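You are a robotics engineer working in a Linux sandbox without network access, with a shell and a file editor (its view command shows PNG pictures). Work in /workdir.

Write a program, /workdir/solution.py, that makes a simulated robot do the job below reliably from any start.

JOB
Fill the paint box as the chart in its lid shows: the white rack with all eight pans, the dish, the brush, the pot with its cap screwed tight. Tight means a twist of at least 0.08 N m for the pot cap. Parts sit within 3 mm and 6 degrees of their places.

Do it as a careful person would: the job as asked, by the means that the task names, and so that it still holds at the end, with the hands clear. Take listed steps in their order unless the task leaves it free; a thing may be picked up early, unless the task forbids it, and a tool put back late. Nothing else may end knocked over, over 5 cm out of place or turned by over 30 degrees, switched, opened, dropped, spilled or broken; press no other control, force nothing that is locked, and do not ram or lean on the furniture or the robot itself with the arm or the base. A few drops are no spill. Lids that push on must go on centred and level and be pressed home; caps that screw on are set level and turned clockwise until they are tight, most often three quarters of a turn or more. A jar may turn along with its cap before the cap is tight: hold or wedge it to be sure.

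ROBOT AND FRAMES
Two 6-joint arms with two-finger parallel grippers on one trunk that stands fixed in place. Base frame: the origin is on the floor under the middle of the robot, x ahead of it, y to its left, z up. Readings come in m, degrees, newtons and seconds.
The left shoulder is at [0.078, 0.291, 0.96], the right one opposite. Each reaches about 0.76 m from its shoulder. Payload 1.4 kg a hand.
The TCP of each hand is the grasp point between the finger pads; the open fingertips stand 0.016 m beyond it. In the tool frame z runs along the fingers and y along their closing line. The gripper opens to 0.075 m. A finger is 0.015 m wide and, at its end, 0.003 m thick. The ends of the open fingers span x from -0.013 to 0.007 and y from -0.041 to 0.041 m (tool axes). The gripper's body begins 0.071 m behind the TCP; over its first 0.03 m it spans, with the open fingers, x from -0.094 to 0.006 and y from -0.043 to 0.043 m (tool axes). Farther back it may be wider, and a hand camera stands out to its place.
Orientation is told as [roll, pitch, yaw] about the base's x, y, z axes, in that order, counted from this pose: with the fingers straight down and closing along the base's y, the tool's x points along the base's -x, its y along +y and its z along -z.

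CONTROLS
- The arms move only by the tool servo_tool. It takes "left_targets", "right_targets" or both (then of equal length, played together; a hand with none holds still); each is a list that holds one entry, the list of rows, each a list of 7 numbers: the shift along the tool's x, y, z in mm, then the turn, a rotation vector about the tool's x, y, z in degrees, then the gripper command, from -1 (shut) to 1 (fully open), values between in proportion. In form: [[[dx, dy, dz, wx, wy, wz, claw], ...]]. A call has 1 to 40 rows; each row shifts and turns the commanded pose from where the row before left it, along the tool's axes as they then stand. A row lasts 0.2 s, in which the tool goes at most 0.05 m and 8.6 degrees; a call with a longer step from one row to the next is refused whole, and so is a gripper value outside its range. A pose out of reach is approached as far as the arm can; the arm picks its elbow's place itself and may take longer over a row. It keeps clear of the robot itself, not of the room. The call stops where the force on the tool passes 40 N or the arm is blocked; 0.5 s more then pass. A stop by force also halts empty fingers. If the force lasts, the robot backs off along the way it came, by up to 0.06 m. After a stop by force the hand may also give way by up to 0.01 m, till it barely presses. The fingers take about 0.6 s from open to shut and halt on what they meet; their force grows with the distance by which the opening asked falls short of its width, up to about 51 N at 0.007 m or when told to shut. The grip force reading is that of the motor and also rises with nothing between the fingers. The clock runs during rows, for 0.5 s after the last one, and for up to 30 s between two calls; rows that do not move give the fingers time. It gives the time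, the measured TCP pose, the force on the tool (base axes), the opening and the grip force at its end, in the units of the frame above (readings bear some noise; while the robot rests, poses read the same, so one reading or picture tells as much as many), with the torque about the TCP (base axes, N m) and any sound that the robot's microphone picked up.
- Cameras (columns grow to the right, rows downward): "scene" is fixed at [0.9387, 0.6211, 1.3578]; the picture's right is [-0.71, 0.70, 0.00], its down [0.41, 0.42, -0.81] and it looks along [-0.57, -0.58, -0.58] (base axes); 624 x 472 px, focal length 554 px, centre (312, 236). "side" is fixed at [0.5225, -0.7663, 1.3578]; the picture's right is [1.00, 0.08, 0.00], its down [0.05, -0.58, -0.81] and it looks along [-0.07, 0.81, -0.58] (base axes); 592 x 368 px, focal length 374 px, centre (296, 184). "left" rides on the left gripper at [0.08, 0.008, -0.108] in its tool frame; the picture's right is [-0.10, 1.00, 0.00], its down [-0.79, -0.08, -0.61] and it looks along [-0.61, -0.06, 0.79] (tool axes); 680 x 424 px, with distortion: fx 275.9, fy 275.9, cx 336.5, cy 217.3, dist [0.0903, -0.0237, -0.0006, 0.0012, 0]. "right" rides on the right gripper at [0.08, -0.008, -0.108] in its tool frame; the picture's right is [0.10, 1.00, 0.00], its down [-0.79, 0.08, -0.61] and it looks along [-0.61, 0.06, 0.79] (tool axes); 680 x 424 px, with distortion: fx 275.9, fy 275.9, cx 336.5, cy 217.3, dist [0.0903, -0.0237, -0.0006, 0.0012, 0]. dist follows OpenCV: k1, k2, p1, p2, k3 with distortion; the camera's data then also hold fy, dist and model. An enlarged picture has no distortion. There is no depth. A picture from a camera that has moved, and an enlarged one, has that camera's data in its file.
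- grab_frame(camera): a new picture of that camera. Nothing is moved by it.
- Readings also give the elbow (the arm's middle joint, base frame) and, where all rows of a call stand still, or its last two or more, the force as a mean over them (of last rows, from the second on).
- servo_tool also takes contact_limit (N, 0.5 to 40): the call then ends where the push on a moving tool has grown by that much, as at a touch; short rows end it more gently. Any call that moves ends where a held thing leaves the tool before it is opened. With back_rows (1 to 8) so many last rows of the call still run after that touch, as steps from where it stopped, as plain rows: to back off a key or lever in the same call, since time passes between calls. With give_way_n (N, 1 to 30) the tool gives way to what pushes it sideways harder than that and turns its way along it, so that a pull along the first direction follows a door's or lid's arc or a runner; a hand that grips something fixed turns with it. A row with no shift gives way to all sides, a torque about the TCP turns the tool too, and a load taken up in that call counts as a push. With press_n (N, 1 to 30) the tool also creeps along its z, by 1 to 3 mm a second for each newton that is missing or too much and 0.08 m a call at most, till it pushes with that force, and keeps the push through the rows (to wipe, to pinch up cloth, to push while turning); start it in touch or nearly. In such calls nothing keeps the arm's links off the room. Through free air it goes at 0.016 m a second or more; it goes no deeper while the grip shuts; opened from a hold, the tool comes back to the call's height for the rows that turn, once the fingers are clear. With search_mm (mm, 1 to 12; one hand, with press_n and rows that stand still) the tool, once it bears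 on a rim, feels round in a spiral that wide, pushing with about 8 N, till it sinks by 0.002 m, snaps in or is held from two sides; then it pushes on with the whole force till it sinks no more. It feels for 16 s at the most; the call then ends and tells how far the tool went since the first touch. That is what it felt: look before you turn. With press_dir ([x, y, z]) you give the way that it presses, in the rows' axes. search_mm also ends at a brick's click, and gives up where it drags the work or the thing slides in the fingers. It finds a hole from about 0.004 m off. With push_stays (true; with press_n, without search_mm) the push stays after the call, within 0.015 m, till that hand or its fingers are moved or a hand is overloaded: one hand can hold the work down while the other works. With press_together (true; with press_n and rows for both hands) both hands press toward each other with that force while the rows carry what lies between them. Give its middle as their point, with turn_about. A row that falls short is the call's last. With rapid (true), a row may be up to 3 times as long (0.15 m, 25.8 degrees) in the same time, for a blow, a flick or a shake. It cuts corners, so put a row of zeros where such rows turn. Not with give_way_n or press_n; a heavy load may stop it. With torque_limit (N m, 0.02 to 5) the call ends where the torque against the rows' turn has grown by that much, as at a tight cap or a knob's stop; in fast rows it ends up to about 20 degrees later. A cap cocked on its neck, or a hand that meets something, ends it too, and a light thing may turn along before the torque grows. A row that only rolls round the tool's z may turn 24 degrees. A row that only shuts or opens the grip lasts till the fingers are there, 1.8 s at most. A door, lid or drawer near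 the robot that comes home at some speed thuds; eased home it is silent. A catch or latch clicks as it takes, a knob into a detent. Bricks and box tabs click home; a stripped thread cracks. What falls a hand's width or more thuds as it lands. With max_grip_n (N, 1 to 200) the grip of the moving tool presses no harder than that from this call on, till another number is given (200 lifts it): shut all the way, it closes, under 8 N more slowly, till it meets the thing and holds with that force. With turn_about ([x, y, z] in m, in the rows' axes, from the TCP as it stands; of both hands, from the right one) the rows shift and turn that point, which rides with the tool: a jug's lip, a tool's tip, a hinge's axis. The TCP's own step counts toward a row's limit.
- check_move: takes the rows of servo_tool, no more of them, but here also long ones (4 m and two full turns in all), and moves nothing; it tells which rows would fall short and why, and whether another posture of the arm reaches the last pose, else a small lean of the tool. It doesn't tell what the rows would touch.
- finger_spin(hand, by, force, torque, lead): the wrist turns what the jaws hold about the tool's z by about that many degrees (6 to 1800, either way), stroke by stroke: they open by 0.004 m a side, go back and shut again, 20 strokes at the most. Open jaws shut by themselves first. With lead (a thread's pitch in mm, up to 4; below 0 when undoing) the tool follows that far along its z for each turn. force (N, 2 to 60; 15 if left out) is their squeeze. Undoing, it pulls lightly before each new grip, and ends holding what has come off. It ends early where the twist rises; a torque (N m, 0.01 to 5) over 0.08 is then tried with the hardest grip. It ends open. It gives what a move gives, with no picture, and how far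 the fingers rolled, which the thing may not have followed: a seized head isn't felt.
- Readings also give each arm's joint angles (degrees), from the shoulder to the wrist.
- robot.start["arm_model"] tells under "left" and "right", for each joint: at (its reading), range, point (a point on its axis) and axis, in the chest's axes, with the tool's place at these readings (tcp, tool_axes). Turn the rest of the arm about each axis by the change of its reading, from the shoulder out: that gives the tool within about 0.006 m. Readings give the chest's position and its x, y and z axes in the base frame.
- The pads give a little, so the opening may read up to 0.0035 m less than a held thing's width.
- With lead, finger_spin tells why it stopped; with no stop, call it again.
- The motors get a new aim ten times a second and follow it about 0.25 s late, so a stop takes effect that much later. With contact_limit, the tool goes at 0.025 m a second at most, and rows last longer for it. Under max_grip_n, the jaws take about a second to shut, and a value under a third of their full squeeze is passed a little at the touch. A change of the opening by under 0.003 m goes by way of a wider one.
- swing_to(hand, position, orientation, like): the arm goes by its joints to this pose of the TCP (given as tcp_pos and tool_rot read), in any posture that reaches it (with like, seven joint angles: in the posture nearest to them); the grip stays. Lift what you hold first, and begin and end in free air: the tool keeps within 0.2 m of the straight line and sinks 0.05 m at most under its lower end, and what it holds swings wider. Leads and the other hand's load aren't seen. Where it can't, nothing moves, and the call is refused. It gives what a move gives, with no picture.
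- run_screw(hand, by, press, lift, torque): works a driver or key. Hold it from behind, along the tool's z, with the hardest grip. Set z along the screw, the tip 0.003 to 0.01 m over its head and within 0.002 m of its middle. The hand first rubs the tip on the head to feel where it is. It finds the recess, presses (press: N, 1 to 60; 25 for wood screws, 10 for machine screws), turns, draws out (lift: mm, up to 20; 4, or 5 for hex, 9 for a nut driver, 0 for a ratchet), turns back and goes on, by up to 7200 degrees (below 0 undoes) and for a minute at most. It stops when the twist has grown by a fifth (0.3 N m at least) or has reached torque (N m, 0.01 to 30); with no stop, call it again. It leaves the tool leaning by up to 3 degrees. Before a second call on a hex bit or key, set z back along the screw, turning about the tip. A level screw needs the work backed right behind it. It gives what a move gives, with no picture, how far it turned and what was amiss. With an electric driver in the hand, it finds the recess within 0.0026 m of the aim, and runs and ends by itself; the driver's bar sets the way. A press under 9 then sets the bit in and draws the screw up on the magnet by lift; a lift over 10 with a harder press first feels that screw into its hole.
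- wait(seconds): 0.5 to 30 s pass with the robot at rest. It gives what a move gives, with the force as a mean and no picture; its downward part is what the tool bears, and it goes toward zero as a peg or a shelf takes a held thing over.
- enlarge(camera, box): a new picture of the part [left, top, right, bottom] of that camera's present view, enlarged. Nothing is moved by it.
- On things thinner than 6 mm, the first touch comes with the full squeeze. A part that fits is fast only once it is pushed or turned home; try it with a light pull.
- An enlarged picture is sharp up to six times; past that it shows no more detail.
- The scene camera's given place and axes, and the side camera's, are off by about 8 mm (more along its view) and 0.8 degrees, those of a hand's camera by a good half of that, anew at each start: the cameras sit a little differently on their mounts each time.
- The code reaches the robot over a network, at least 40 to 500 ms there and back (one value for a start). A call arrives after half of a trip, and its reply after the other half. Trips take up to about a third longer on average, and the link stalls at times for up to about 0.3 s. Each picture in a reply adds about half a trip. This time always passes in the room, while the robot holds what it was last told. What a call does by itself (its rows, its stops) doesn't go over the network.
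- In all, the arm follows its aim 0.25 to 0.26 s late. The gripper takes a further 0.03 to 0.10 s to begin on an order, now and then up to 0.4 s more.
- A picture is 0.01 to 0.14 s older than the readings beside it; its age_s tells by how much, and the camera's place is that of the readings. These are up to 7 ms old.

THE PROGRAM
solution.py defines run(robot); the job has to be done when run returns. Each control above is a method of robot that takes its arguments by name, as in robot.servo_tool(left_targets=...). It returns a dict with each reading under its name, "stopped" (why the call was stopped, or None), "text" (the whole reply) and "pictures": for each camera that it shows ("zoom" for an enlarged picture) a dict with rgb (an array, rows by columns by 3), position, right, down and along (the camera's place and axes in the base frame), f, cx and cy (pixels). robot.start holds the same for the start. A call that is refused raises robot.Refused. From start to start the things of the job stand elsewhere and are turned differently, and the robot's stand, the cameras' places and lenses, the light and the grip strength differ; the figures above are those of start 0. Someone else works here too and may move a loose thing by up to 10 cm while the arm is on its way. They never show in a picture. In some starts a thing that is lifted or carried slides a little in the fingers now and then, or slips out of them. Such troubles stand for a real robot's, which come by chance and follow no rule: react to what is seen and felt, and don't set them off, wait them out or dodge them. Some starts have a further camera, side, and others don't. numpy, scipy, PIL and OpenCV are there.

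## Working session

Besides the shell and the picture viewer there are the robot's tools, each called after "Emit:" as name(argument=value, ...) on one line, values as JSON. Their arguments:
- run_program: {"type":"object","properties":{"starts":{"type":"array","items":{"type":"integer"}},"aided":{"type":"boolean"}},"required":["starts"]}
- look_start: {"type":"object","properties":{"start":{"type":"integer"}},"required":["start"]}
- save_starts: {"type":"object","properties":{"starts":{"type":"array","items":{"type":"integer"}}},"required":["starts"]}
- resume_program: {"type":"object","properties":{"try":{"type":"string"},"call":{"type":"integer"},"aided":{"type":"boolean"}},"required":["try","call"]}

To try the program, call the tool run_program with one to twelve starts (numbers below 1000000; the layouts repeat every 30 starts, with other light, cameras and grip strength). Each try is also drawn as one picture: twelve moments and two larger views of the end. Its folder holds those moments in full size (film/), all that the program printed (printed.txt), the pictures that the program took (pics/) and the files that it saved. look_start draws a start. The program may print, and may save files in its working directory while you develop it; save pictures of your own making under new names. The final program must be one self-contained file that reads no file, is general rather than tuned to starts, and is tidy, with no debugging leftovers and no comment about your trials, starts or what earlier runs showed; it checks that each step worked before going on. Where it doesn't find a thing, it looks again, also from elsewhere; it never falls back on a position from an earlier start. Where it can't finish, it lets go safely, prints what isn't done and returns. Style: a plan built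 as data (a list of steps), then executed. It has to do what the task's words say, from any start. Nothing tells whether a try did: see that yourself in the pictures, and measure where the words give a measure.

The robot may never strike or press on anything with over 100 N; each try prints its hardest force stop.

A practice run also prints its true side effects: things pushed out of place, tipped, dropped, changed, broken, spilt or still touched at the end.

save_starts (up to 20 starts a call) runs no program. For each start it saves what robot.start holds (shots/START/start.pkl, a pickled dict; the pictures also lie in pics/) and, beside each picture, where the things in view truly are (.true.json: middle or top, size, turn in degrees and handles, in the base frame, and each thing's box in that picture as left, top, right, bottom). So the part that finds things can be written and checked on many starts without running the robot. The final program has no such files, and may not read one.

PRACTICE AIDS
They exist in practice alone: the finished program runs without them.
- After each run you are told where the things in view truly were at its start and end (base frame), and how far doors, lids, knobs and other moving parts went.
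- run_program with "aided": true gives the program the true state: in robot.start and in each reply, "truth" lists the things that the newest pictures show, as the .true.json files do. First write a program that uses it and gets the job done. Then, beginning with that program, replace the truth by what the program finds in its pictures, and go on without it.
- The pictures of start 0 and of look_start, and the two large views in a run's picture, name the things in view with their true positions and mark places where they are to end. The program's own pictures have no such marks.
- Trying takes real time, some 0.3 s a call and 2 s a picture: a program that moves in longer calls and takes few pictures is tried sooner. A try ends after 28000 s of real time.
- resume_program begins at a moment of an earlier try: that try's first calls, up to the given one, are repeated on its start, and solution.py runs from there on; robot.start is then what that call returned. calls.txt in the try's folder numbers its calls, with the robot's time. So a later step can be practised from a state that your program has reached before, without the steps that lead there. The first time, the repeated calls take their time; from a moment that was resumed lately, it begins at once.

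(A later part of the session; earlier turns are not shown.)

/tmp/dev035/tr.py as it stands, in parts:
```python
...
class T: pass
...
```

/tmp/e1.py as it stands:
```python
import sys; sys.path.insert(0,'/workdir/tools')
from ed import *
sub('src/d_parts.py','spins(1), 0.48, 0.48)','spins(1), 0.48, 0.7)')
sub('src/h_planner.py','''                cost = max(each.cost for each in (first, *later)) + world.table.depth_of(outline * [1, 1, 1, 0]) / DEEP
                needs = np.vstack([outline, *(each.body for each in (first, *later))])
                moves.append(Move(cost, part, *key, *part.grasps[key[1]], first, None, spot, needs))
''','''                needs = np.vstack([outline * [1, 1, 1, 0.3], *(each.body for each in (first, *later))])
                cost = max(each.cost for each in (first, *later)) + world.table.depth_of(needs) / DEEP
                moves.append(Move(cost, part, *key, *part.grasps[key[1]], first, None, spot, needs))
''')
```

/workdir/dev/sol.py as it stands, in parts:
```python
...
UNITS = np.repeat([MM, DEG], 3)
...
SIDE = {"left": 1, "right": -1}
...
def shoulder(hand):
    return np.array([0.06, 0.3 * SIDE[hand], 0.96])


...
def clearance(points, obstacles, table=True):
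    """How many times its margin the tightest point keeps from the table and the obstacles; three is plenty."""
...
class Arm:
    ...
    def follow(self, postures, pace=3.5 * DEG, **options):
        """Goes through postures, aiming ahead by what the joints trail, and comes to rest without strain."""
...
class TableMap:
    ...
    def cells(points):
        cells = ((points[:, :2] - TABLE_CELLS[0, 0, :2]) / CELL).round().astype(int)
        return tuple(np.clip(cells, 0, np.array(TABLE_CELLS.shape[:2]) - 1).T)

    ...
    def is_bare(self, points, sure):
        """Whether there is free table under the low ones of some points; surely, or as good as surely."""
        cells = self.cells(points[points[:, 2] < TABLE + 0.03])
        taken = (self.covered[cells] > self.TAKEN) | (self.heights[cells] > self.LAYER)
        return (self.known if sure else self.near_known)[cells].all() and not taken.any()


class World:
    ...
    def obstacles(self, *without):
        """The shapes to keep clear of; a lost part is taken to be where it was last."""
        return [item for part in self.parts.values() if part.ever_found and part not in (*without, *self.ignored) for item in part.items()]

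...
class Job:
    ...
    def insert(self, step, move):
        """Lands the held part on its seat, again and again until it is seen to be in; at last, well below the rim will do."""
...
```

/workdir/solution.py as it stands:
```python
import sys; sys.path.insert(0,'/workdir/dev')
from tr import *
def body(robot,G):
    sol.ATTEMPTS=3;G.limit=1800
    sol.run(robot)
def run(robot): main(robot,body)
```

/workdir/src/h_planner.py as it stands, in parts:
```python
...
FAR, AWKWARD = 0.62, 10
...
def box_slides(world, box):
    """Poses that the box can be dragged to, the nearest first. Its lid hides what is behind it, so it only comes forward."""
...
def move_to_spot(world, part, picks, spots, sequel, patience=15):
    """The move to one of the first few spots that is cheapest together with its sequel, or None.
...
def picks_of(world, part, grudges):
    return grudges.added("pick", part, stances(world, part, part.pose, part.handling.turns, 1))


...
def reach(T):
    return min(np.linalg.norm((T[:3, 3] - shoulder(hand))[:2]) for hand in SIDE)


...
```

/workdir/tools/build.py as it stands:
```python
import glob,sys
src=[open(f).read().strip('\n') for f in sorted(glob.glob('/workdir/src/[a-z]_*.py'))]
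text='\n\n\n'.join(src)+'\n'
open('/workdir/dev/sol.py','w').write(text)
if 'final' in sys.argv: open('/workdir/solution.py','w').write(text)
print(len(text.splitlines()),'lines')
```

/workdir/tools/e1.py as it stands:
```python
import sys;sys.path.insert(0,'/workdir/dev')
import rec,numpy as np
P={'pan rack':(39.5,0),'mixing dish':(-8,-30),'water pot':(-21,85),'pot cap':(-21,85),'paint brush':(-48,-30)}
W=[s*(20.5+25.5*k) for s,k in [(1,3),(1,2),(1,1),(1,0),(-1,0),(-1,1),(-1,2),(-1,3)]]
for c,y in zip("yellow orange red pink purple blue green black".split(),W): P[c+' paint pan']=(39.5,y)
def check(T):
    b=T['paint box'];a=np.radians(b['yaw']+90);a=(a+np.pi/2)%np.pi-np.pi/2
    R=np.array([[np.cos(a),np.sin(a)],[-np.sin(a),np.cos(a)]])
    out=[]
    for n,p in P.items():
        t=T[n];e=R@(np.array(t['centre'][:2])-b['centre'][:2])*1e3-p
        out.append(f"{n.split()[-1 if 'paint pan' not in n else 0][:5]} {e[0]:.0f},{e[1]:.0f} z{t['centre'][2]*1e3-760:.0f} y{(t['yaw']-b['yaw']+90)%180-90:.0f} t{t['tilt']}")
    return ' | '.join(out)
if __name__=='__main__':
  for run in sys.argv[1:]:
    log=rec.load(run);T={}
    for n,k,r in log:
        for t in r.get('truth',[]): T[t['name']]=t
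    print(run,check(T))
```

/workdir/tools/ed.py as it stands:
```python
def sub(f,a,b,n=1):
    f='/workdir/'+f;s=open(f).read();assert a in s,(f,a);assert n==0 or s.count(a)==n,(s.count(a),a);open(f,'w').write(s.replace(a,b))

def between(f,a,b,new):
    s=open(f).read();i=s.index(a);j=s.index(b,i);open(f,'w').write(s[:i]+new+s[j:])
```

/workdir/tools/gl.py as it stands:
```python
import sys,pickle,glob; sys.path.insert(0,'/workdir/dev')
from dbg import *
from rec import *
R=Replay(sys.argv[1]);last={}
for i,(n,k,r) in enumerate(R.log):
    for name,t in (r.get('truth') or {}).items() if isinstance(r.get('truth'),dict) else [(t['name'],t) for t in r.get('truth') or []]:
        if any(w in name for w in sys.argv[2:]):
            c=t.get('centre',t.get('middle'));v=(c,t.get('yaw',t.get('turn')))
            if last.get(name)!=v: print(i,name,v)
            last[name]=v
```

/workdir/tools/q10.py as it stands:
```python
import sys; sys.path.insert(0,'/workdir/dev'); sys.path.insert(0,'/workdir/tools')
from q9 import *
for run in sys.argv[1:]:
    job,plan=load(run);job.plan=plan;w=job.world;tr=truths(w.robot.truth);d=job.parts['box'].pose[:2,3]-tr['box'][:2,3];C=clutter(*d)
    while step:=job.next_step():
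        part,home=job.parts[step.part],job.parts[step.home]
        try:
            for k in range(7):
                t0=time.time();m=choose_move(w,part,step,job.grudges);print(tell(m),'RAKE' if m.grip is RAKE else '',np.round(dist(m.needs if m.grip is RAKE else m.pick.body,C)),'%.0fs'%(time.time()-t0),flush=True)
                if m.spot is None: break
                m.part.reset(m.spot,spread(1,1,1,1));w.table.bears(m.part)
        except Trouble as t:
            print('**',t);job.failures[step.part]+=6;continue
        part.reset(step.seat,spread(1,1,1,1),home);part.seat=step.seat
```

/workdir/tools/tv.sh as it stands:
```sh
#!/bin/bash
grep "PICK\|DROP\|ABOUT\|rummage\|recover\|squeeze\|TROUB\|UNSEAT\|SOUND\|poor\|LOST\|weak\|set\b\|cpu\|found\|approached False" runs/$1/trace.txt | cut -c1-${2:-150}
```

```bash
cd /workdir; for r in 28 58 88 118; do echo == $r; bash tools/tv.sh 041_start$r 120| grep -v "found\|PICK \(pink\|purple\|red\|orange\|green\|yellow\|blue\)"; python tools/gl.py 041_start$r glass; done; python tools/e1.py 040_start{25,28,24,58,55,1,0,12} 041_start{28,58,88,118} | cut -c1-220
```

```text
== 28
[201 440] PICK black left w 0 lean 56 cost 13.7 -1.0 spot q [ 13.  83.  32.  12.  70. -71.]
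[206 457]    poor black 0.08 1.00
[213 483]  set raked True [702.91 170.34] [0.696, 0.16, 0.768] err [ 6.9 10.3  0.7] z 0.768 tilt 0
[213 483] PICK black left w 19 lean 46 cost 5.0 3.9  q [10. 69. 51. 15. 82. -5.]
[237 532] PICK rack left w 10.6 lean 24 cost 3.2 2.4 spot q [15. 57. 62. 39. 92. 10.]
[247 557]  set down at [435.  -0.] 0
[256 575]  set [434.01   0.34] err [10.   6.3  0.9] z 0.774 tilt 0
[256 575] PICK rack right w 10.6 lean 24 cost 2.6 2.9  q [ 41.  44.  87.  34. 106.  41.]
[286 643] PICK dish right w 0 lean 50 cost 4.9 -1.0 spot q [-10.  67.  65.   1.  77.  80.]
[299 686]  set raked True [ 652.66 -324.07] [0.642, -0.332, 0.768] err [10.7  7.9  1. ] z 0.768 tilt 0
[299 686] PICK dish right w 46 lean 36 cost 3.9 2.7  q [  1.  63.  57.  31. 110.  31.]
[321 735] PICK brush right w 11.5 lean 8 cost 1.8 1.7  q [  2.  40.  97.  46.  83. -88.]
[343 785] PICK pot right w 40 lean 24 cost 2.2 2.4  q [ -1.  54.  70.  38. 104.  33.]
[372 851] PICK cap right w 37 lean 24 cost 2.1 3.9  q [-16.  54.  72.  32.  91.   2.]
[408 926] PICK cap right w 37 lean 24 cost 3.9 3.9  q [ 26.  60.  52.  54.  72. -45.]
[551 1192] cpu 108
3 folded glasses ([0.678, 0.07, 0.781], -86.0)
16 glasses case ([0.73, 0.25, 0.78], -80.0)
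216 folded glasses ([0.678, 0.068, 0.781], -86.0)
217 folded glasses ([0.678, 0.067, 0.781], -86.0)
== 58
[192 375] PICK black left w 0 lean 56 cost 14.2 -1.0 spot q [ 13.  83.  31.  12.  70. -71.]
[197 391]    poor black 0.31 1.00
[203 413]  set raked True [711.79 179.72] [0.702, 0.17, 0.768] err [ 9.8  9.7 -0. ] z 0.768 tilt 0
[203 413] PICK black left w 19 lean 46 cost 7.3 3.8  q [ 9. 70. 49. 17. 83. -3.]
[225 453] PICK rack left w 10.6 lean 24 cost 2.8 2.3 spot q [15. 55. 67. 37. 91.  9.]
[236 476]  set down at [435.  -0.] 0
[245 493]  set [433.93   1.9 ] err [11.9  3.9  0.1] z 0.774 tilt 0
[245 493] PICK rack right w 10.6 lean 24 cost 2.6 2.9  q [ 41.  44.  86.  34. 106.  41.]
[276 555] PICK dish right w 46 lean 42 cost 7.5 3.2  q [  2.  71.  44.  32. 115.  32.]
[276 555]  recover dish no free way for the right arm
[277 555] TROUBLE no free way for the right arm
[280 568] PICK dish right w 0 lean 50 cost 4.9 -1.0 spot q [-10.  68.  65.   2.  76.  79.]
[292 603]  set raked True [ 655.18 -326.8 ] [0.644, -0.332, 0.768] err [11.2  5.2  0.3] z 0.768 tilt 0
[292 603] PICK dish right w 46 lean 36 cost 5.7 2.7  q [  1.  64.  56.  32. 110.  31.]
[317 652] PICK brush right w 11.5 lean 0 cost 1.7 1.6  q [  6.  41.  96.  45.  91. -84.]
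[339 697] PICK pot right w 40 lean 24 cost 2.2 2.5  q [ -0.  54.  70.  38. 104.  33.]
[360 743] PICK cap right w 37 lean 24 cost 2.1 3.9  q [-16.  54.  73.  32.  91.   1.]
[395 808] PICK cap right w 37 lean 24 cost 3.9 3.9  q [ 26.  60.  53.  54.  72. -45.]
[543 1052] cpu 117
3 folded glasses ([0.678, 0.07, 0.781], -86.0)
15 glasses case ([0.73, 0.25, 0.78], -80.0)
207 glasses case ([0.73, 0.25, 0.78], -78.0)
== 88
[38 89]    poor pink 0.01 1.00
[38 89]    LOST pink q0.01 c0.25 s1.00 err [-20.9  75.2 -15.1] z 0.768 tilt 0
[38 89]  approached False err [-20.9  75.2 -15.1] z 0.768 tilt 0
[38 89]  ABOUT pink err [-20.9  75.2 -15.1] z 0.768 tilt 0
[41 94]    rummage pink [np.float64(0.59), np.float64(0.59), np.float64(0.59), np.float64(0.58)]
[44 102] PICK rack left w 10.6 lean 24 cost 2.2 2.2 spot q [15. 55. 67. 36. 93. 12.]
[54 124]  set down at [495. 150.] 60
[63 142]  set [496.42 150.02] err [10.4  4.  -0. ] z 0.774 tilt 0
[65 152]    weak box q0.49 c0.85 s0.39 err [12.8  5.3  0.4] z 0.773 tilt 0
[95 202]    weak box q0.49 c0.85 s0.39 err [12.6  5.3  0.5] z 0.773 tilt 0
[95 202]    poor yellow 0.17 1.00
[95 202]    LOST yellow q0.17 c0.25 s1.00 err [11.5  5.2  0.7] z 0.768 tilt 0
[213 427]  ABOUT yellow err [11.4  5.2  0.7] z 0.768 tilt 0
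[236 471] PICK black left w 0 lean -62 cost 9.8 -1.0 spot q [10. 80. 44. -5. 92. 64.]
[250 514]  set raked True [707.8  169.65] [0.696, 0.163, 0.768] err [11.8  6.7  0.4] z 0.768 tilt 0
[250 514] PICK black left w 19 lean 46 cost 4.9 5.1 spot q [ 9. 71. 48. 17. 78. -8.]
[260 536]  set down at [405.  90.] -75
[269 556]  set [404.91  91.92] err [10.9  1.9  0.2] z 0.768 tilt 0
[269 556] PICK black left w 30 lean 24 cost 1.8 2.8  q [ 34.  32. 111.  23. 105.  48.]
[299 613] PICK rack right w 10.6 lean 36 cost 4.7 3.1  q [ 44.  68.  45.  35.  81. -11.]
[326 674] PICK dish right w 46 lean 42 cost 8.7 4.7  q [  2.  72.  43.  33. 116.  32.]
[326 674]  recover dish no free way for the right arm
[327 674] TROUBLE no free way for the right arm
[327 674]  ABOUT dish err [12.1  4.2 -0.3] z 0.768 tilt 0
[332 686] PICK dish right w 46 lean 42 cost 8.6 4.7  q [  2.  72.  42.  33. 115.  32.]
[354 729] PICK brush right w 11.5 lean 0 cost 1.8 1.6  q [  6.  41.  96.  45.  91. -84.]
[378 779] PICK pot right w 40 lean 24 cost 2.2 2.6  q [ -0.  54.  70.  38. 104.  33.]
[408 840] PICK cap right w 37 lean 24 cost 2.1 3.9  q [-15.  54.  73.  32.  91.   1.]
[443 906] PICK cap right w 37 lean 24 cost 3.9 3.9  q [ 26.  60.  53.  54.  72. -45.]
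[591 1153] cpu 128
3 folded glasses ([0.678, 0.07, 0.781], -86.0)
20 glasses case ([0.73, 0.25, 0.78], -80.0)
248 glasses case ([0.73, 0.25, 0.78], -81.0)
== 118
[192 411] PICK black left w 0 lean 62 cost 11.7 -1.0 spot q [ 12.  79.  45.  -3.  69. -70.]
[197 427]    poor black 0.03 1.00
[202 447]  set raked True [703.67 166.26] [0.694, 0.16, 0.768] err [ 9.7  6.3 -0.3] z 0.768 tilt 0
[202 447] PICK black left w 19 lean 46 cost 5.2 3.8  q [10. 69. 51. 16. 82. -4.]
[223 490] PICK rack left w 10.6 lean 24 cost 3.0 2.5 spot q [14. 54. 67. 36. 91.  8.]
[230 508]  set down at [435.  -0.] 0
[239 525]  set [434.21   0.89] err [10.2  2.9  0.2] z 0.774 tilt 0
[239 525] PICK rack right w 10.6 lean 24 cost 2.6 2.9  q [ 41.  44.  86.  34. 106.  40.]
[270 594] PICK dish right w 0 lean 50 cost 4.9 -1.0 spot q [-10.  67.  66.   0.  77.  80.]
[281 633]  set raked True [ 629.8  -328.03] [0.618, -0.333, 0.768] err [11.8  5.   0.3] z 0.768 tilt 0
[281 633] PICK dish right w 46 lean 30 cost 2.9 2.3  q [ -0.  61.  60.  35. 105.  29.]
[305 683] PICK brush right w 11.5 lean 0 cost 1.6 1.6  q [  6.  42.  96.  45.  91. -84.]
[325 729] PICK pot right w 40 lean 24 cost 2.2 2.5  q [ -1.  54.  70.  38. 104.  33.]
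[349 782] PICK cap right w 37 lean 24 cost 2.1 3.9  q [-16.  54.  73.  32.  91.   1.]
[384 854] PICK cap right w 37 lean 24 cost 3.9 3.9  q [ 26.  60.  53.  54.  72. -45.]
[528 1116] cpu 108
1 folded glasses ([0.678, 0.07, 0.781], -86.0)
15 glasses case ([0.73, 0.25, 0.78], -80.0)
199 folded glasses ([0.666, 0.078, 0.781], -77.0)
200 folded glasses ([0.659, 0.083, 0.781], -72.0)
040_start25 rack -1,-1 z22 y0 t0 | dish -0,0 z16 y0 t0 | pot -0,-0 z22 y0 t0 | cap -0,-0 z34 y-35 t0 | brush -0,1 z22 y0 t15 | yello 0,-1 z20 y0 t0 | orang -1,-0 z20 y0 t0 | red -1,-1 z20 y0 t0 | pink -1,-1 z20 y0 t0 | p
040_start28 rack -1,0 z22 y0 t0 | dish -0,0 z16 y0 t0 | pot -0,0 z22 y-1 t0 | cap -0,0 z34 y6 t0 | brush 1,1 z22 y0 t15 | yello -1,-1 z20 y0 t0 | orang -1,-0 z20 y0 t0 | red -1,-1 z20 y0 t0 | pink -1,-0 z20 y0 t0 | purpl
040_start24 rack 1,-0 z22 y0 t0 | dish 1,0 z16 y0 t0 | pot 0,1 z22 y89 t0 | cap 0,1 z34 y-65 t0 | brush 1,1 z22 y0 t15 | yello 0,-0 z20 y0 t0 | orang 0,-1 z20 y0 t0 | red 1,-0 z20 y0 t0 | pink 1,0 z20 y0 t0 | purpl 0,-0 
040_start58 rack 0,0 z22 y0 t0 | dish -0,0 z16 y0 t0 | pot -0,0 z22 y-1 t0 | cap -0,0 z34 y-4 t0 | brush 1,1 z22 y0 t15 | yello 0,0 z20 y0 t0 | orang 0,1 z20 y0 t0 | red 0,0 z20 y0 t0 | pink 0,-0 z20 y0 t0 | purpl 0,-0 z
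040_start55 rack -0,-0 z22 y0 t0 | dish -1,0 z16 y0 t0 | pot 0,0 z22 y0 t0 | cap 0,0 z34 y-35 t0 | brush -1,-1 z22 y0 t15 | yello -0,0 z20 y0 t0 | orang -1,-0 z20 y0 t0 | red -1,0 z20 y0 t0 | pink -0,-1 z20 y0 t0 | purpl
040_start1 rack -0,0 z22 y0 t0 | dish -1,0 z16 y0 t0 | pot -1,0 z22 y0 t0 | cap -1,0 z34 y46 t0 | brush -1,-0 z22 y1 t15 | yello -1,0 z20 y0 t0 | orang -1,1 z20 y0 t0 | red -1,0 z20 y0 t0 | pink -1,1 z20 y0 t0 | purpl -1
040_start0 rack -0,-0 z22 y0 t0 | dish -1,-0 z16 y-1 t0 | pot 0,0 z22 y-1 t0 | cap 0,0 z34 y49 t0 | brush 0,1 z22 y0 t15 | yello 0,-1 z20 y0 t0 | orang -0,-1 z20 y-1 t0 | red -0,-1 z20 y0 t0 | pink 0,-1 z20 y0 t0 | purpl
040_start12 rack -0,-0 z22 y1 t0 | dish 0,-1 z16 y1 t0 | pot -1,-0 z22 y0 t0 | cap -1,-0 z34 y-49 t0 | brush 0,-1 z22 y0 t15 | yello -1,-0 z20 y1 t0 | orang -1,0 z20 y1 t0 | red -1,-0 z20 y1 t0 | pink -1,0 z20 y1 t0 | pu
041_start28 rack -1,0 z22 y0 t0 | dish -0,0 z16 y0 t0 | pot -0,0 z22 y-1 t0 | cap -0,0 z34 y10 t0 | brush 1,0 z22 y0 t15 | yello -1,0 z20 y0 t0 | orang -1,-0 z20 y0 t0 | red -1,0 z20 y0 t0 | pink -1,-0 z20 y0 t0 | purpl 
041_start58 rack 0,0 z22 y0 t0 | dish -0,0 z16 y0 t0 | pot 1,0 z22 y-1 t0 | cap 1,0 z34 y10 t0 | brush -0,0 z22 y0 t45 | yello 0,-1 z20 y0 t0 | orang 0,-0 z20 y0 t0 | red 0,-1 z20 y0 t0 | pink 0,-0 z20 y0 t0 | purpl 0,-0
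041_start88 rack 0,0 z22 y0 t0 | dish -0,0 z16 y0 t0 | pot -0,0 z22 y0 t0 | cap -0,0 z34 y11 t0 | brush -0,-1 z22 y0 t45 | yello 0,-1 z20 y0 t0 | orang 0,-0 z20 y0 t0 | red 0,-1 z20 y0 t0 | pink 0,-0 z20 y0 t0 | purpl 0,
041_start118 rack -1,0 z22 y0 t0 | dish -0,0 z16 y0 t0 | pot -0,0 z22 y-1 t0 | cap -0,0 z34 y10 t0 | brush 1,0 z22 y0 t15 | yello -1,0 z20 y0 t0 | orang -1,-0 z20 y0 t0 | red -1,0 z20 y0 t0 | pink -1,-0 z20 y0 t0 | purpl
```

```bash
cd /workdir; diff -u src_old10/h_planner.py src/h_planner.py | grep -v "^-" | cut -c2- | sed -n 1,190p; python tools/build.py final; python -m pyflakes solution.py 2>&1 | head; awk 'length>150' solution.py | wc -l; grep -n "open(\|pickle\|import" solution.py | head -20
```

```text
++ src/h_planner.py	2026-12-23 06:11:35.171479011 +0000
@ -6,9 +6,13 @@
# A way to move a part with one grasp, to its seat or else to a spot, the room that it needs, and for a spot in
# the air the move of the other hand, which takes it from there.
Move = namedtuple("Move", "cost part arm grasp grip hold pick place spot needs taking", defaults=(None,))
# What is to follow a move: its cost, and the room that it needs.
Sequel = namedtuple("Sequel", "cost needs")
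HOVER = 0.035
# Reaching this deep into clutter costs one.
DEEP = 0.01
# A part that lies this far from the shoulders, and whose grasps cost this much, is first raked nearer.
FAR, AWKWARD = 0.62, 10
HUBS = [(0.34, 0.25, 0.95, 0, 10), (0.42, 0.12, 0.9, -25, 25)]


@ -23,7 +27,7 @@
        return None
    lean, outward = np.arccos(np.clip(-T[2, 2], -1, 1)), T[:3, 3] - shoulder(arm.hand)
    cost = ((lean / (30 * DEG)) ** 2 + 0.6 / clear ** 2 + 12 / room(q) + 0.3 * (q[5] / (90 * DEG)) ** 2
            + 2 * np.hypot(*outward[:2]) + 1.5 * world.table.grazed_by(body) + world.table.depth_of(body) / DEEP)
    for extra, away in enumerate((UP, -T[:3, 2])):
        above = [arm.posture(shift(*away * HOVER * share) @ T) for share in (0.3, 1)]
        if min(map(room, above)) > min(room(q) - 0.3, 1.5) and all(
@ -90,7 +94,7 @@
    """Poses that the box can be dragged to, the nearest first. Its lid hides what is behind it, so it only comes forward."""
    obstacles, back = world.obstacles(box, *world.riders(box)), np.array([[0.105, -0.125, 0], [0.105, 0.125, 0]])
    least = min(1, 0.8 * clearance(box.outline(box.pose), obstacles))
    twists = [np.array([x, y, 0, 0, 0, yaw]) * UNITS for x, y, yaw in itertools.product(range(-90, 0, 15), range(-135, 136, 15), range(-20, 21, 10))]
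    for twist in sorted(twists, key=slide_length):
        outlines = [box.outline(nudge(box.pose, twist * share)) for share in (1, 0.67, 0.33)]
        if (apply(inverse(box.pose) @ nudge(box.pose, twist), back)[:, 0].max() < 0.095 and world.table.is_bare(outlines[0], False)
@ -124,16 +128,39 @@


def rakes_of(world, part, grudges):
    """The moves that draw a part towards a shoulder, about along the fingers, each with the room for its whole way."""
    keys = [(arm, index) for arm in world.arms.values() for index, (grip, _) in enumerate(part.grasps) if grip is RAKE]
    firsts, moves = grudges.added("pick", part, stances(world, part, part.pose, part.handling.turns, 0, keys)), []
    for direction, length in itertools.product(range(-90, 91, 15), (0.03, 0.06)):
        way = -Rz(direction * DEG)[:, 0]
        middle, spot = (shift(*way * length * share) @ part.pose for share in (0.5, 1))
        along = {(arm, index): first for (arm, index), first in firsts.items() if first.away is UP
                 and np.cos(yaw_of((part.pose @ first.turn @ part.grasps[index][1])[:, [2, 0]]) - direction * DEG) > np.cos(25 * DEG)}
        outline = np.vstack([part.outline(T) for T in (middle, spot)])
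        if clearance(outline, world.obstacles(part), False) < 0.3 or not world.table.near_known[world.table.cells(outline)].all():
            continue
        for key, first in cheapest(along, 10).items():
            later = [stances(world, part, T, [first.turn], 0, [key]).get(key) for T in (middle, spot)]
            if all(later):
                needs = np.vstack([outline, *(each.body for each in (first, *later))])
                cost = max(each.cost for each in (first, *later)) + world.table.depth_of(needs) / DEEP
                moves.append(Move(cost, part, *key, *part.grasps[key[1]], first, None, spot, needs))
    return sorted(moves, key=lambda move: move.cost)


def reach(T):
    return min(np.linalg.norm((T[:3, 3] - shoulder(hand))[:2]) for hand in SIDE)


def move_by_raking(world, part, grudges):
    """The rake that is cheapest together with the pick after it, or None. For a far part, any that brings it nearer will do."""
    moves = {}
    for move in rakes_of(world, part, grudges):
        if move.spot.tobytes() not in moves:
            picks = stances(world, part, move.spot, part.handling.turns, 1)
            fallback = 40 * reach(move.spot) if reach(part.pose) > FAR else np.inf
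            moves[move.spot.tobytes()] = move._replace(cost=move.cost + min((pick.cost for pick in picks.values()), default=fallback))
    return min((move for move in moves.values() if move.cost < np.inf), key=lambda move: move.cost, default=None)


def places_of(world, part, step, grudges, keys=None):
@ -144,15 +171,13 @@
def move_towards_seat(world, part, step, grudges):
    """The best first move: straight to the seat, or to a spot where the part can be taken better; or None."""
    picks, places = picks_of(world, part, grudges), places_of(world, part, step, grudges)
    easiest = min((pick.cost for pick in picks.values()), default=np.inf)
    if places and easiest > AWKWARD and reach(part.pose) > FAR and (rake := move_by_raking(world, part, grudges)) and rake.cost < 1.5 * easiest:
        return rake
    if not picks or not places:
        return None
    moves, places = [best_move(part, picks, places)], cheapest(places, 5)
    if moves[0] is None or moves[0].cost > easiest + 1.5 * min(option.cost for option in places.values()) + 5:
        near = (part.pose[:3, 3] + 2 * (world.parts[step.home].pose @ step.seat)[:3, 3]) / 3
        moves.append(move_to_spot(world, part, picks, free_spots(world, part, near),
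                                  lambda T: best_move(part, stances(world, part, T, part.handling.turns, 1, places), places)))
@ -226,11 +251,11 @@
            and other.handling and other.name not in ("box", "rack", part.name, step.home)]


def move_blocker(world, part, step, grudges, choose):
    """A move that takes another loose part out of the way of the move that would be chosen without them, or None."""
    loose = loose_parts(world, part, step)
    with world.ignoring(loose):
        wanted = choose(world, part, step, grudges)
    for other in sorted(loose, key=lambda other: clearance(wanted.needs, other.items(), False)) if wanted else []:
        if clearance(wanted.needs, other.items(), False) < 1.2:
            spots = free_spots(world, other, other.pose[:3, 3], wanted.needs)
@ -239,18 +264,22 @@
    return None


def move_box_off(world, part, step, grudges):
    """A drag of the box that frees a part which lies too close to it or under its lid, if need be not of other parts; or None."""
    box = world.parts["box"]

    def sequel(T):
        options = [Sequel(2.5 * (cost + 1 / clear + 15 * slide_length(offset(T, box.pose))), needs)
                   for cost, needs in wanted if (clear := clearance(needs, box.items(T), False)) > 0.8]
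        return min(options, key=lambda option: option.cost, default=None)

    for others in ([], loose_parts(world, part, step)):
        with world.ignoring([box, *others]):
            wanted = [(pick.cost, pick.body) for pick in cheapest(picks_of(world, part, grudges), 12).values()]
            wanted += [(rake.cost + 3, rake.needs) for rake in (rakes_of(world, part, grudges) if reach(part.pose) > FAR else [])]
        if move := move_to_spot(world, box, picks_of(world, box, grudges), filter(sequel, box_slides(world, box)), sequel, 40):
            return move._replace(needs=np.vstack([move.needs, box.outline(nudge(box.pose, offset(move.spot, box.pose) / 2))]))
    return None


def move_home_nearer(world, part, step, grudges):
@ -271,9 +300,10 @@
def choose_move(world, part, step, grudges):
    """The next move for a step; if the part cannot be moved yet, one that makes room for it."""
    move = (move_towards_seat(world, part, step, grudges) or move_upright(world, part, grudges) or move_over(world, part, grudges)
            or move_blocker(world, part, step, grudges, move_towards_seat))
    if not move and not picks_of(world, part, grudges):
        move = (move_box_off(world, part, step, grudges) or move_blocker(world, part, step, grudges, move_box_off)
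                or move_by_raking(world, part, grudges))
    elif not move:
        move = move_home_nearer(world, part, step, grudges)
    if not move:
2500 lines
python3.13: No module named pyflakes
1
8:import contextlib
9:import functools
10:import heapq
11:import itertools
12:from collections import Counter, namedtuple
14:import cv2
15:import numpy as np
16:from scipy.optimize import linear_sum_assignment
17:from scipy.spatial import ConvexHull
18:from scipy.spatial.transform import Rotation
```

```bash
cd /workdir; cat > /tmp/e1.py <<'EOF'
import sys; sys.path.insert(0,'/workdir/tools')
from ed import *
H='src/h_planner.py'
sub(H,'''def reach(T):
    return min(np.linalg.norm((T[:3, 3] - shoulder(hand))[:2]) for hand in SIDE)


''','')
sub(H,'''def rakes_of(world, part, grudges):''','''def reach(T):
    """How far a pose lies from the nearer shoulder, along the table."""
    return min(np.linalg.norm((T[:3, 3] - shoulder(hand))[:2]) for hand in SIDE)


def rakes_of(world, part, grudges):''')
sub(H,'''        if clearance(outline, world.obstacles(part), False) < 0.3 or not world.table.near_known[world.table.cells(outline)].all():''',
'''        if clearance(outline, world.obstacles(part), False) < 0.3 or reach(part.pose) < FAR and not world.table.is_bare(outline, False):''')
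sub(H,'''        if move := move_to_spot(world, box, picks_of(world, box, grudges), filter(sequel, box_slides(world, box)), sequel, 40):''',
'''        if wanted and (move := move_to_spot(world, box, picks_of(world, box, grudges), filter(sequel, box_slides(world, box)), sequel, 40)):''')
sub(H,'''    twists = [np.array([x, y, 0, 0, 0, yaw]) * UNITS for x, y, yaw in itertools.product(range(-90, 0, 15), range(-135, 136, 15), range(-20, 21, 10))]
''','''    twists = np.array(list(itertools.product(range(-90, 0, 15), range(-135, 136, 15), [0], [0], [0], range(-20, 21, 10)))) * UNITS
''')
sub(H,'''    """A drag of the box that frees a part which lies too close to it or under its lid, if need be not of other parts; or None."""''',
'''    """A drag of the box that frees a part which lies too close to it or behind its lid, or None. Other parts may have to follow."""''')
sub(H,'''    """A move that takes another loose part out of the way of the move that would be chosen without them, or None."""''',
'''    """A move that takes a loose part out of the way of the move that would be chosen on a clear table, or None."""''')
EOF
python /tmp/e1.py; python tools/build.py; python tools/build.py final; awk 'length>150' solution.py; cp solution.py dev/final042.py; rm -rf src_old12; cp -r src src_old12; (python tools/q10.py 039_start55 | grep -A2 "dish.*by" & python tools/p3.py 1 0 | cut -c100-; wait)
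```

```text
2501 lines
2501 lines
            count = int(max(np.abs(q - last).max() / pace, np.abs(offset(forward(self.hand, q), forward(self.hand, last))[3:]).sum() / (1.7 * pace))) + 1
30(10) bla:l19/36(8) rac:l11/30(16)@0.48,-0.00 rac:r11/36(9) dis:r46/30(7) bru:r12/8(5) box:r7/24(34)@0.55,-0.05[-45.  30.  10.] pot:r0/-62RAKE(13)@0.72,-0.25 pot:r40/46(11) cap:r37/30s75(9) 21s
) bla:l30/0(7) rac:l11/42(11) dis:r46/24(6) bru:r12/0(4) pot:r0/50RAKE(10)@0.66,-0.19 pot:r29/42(12) cap:r37/36s90(10) 14s
dish right cost 3.8 hd 10 lean 16 roll 0 room 15.9 by [-183.  371.  -10.]  [300. 477.] 49s
box right cost 29.5 hd -2 lean 8 roll -0 room 33.0 by [-15. -75.   0.]  [200. 407.] 7s
blue left cost 10.6 hd -49 lean 56 roll 90 room 13.8 by [-52.  30.   0.] RAKE [ 6. 93.] 3s
```

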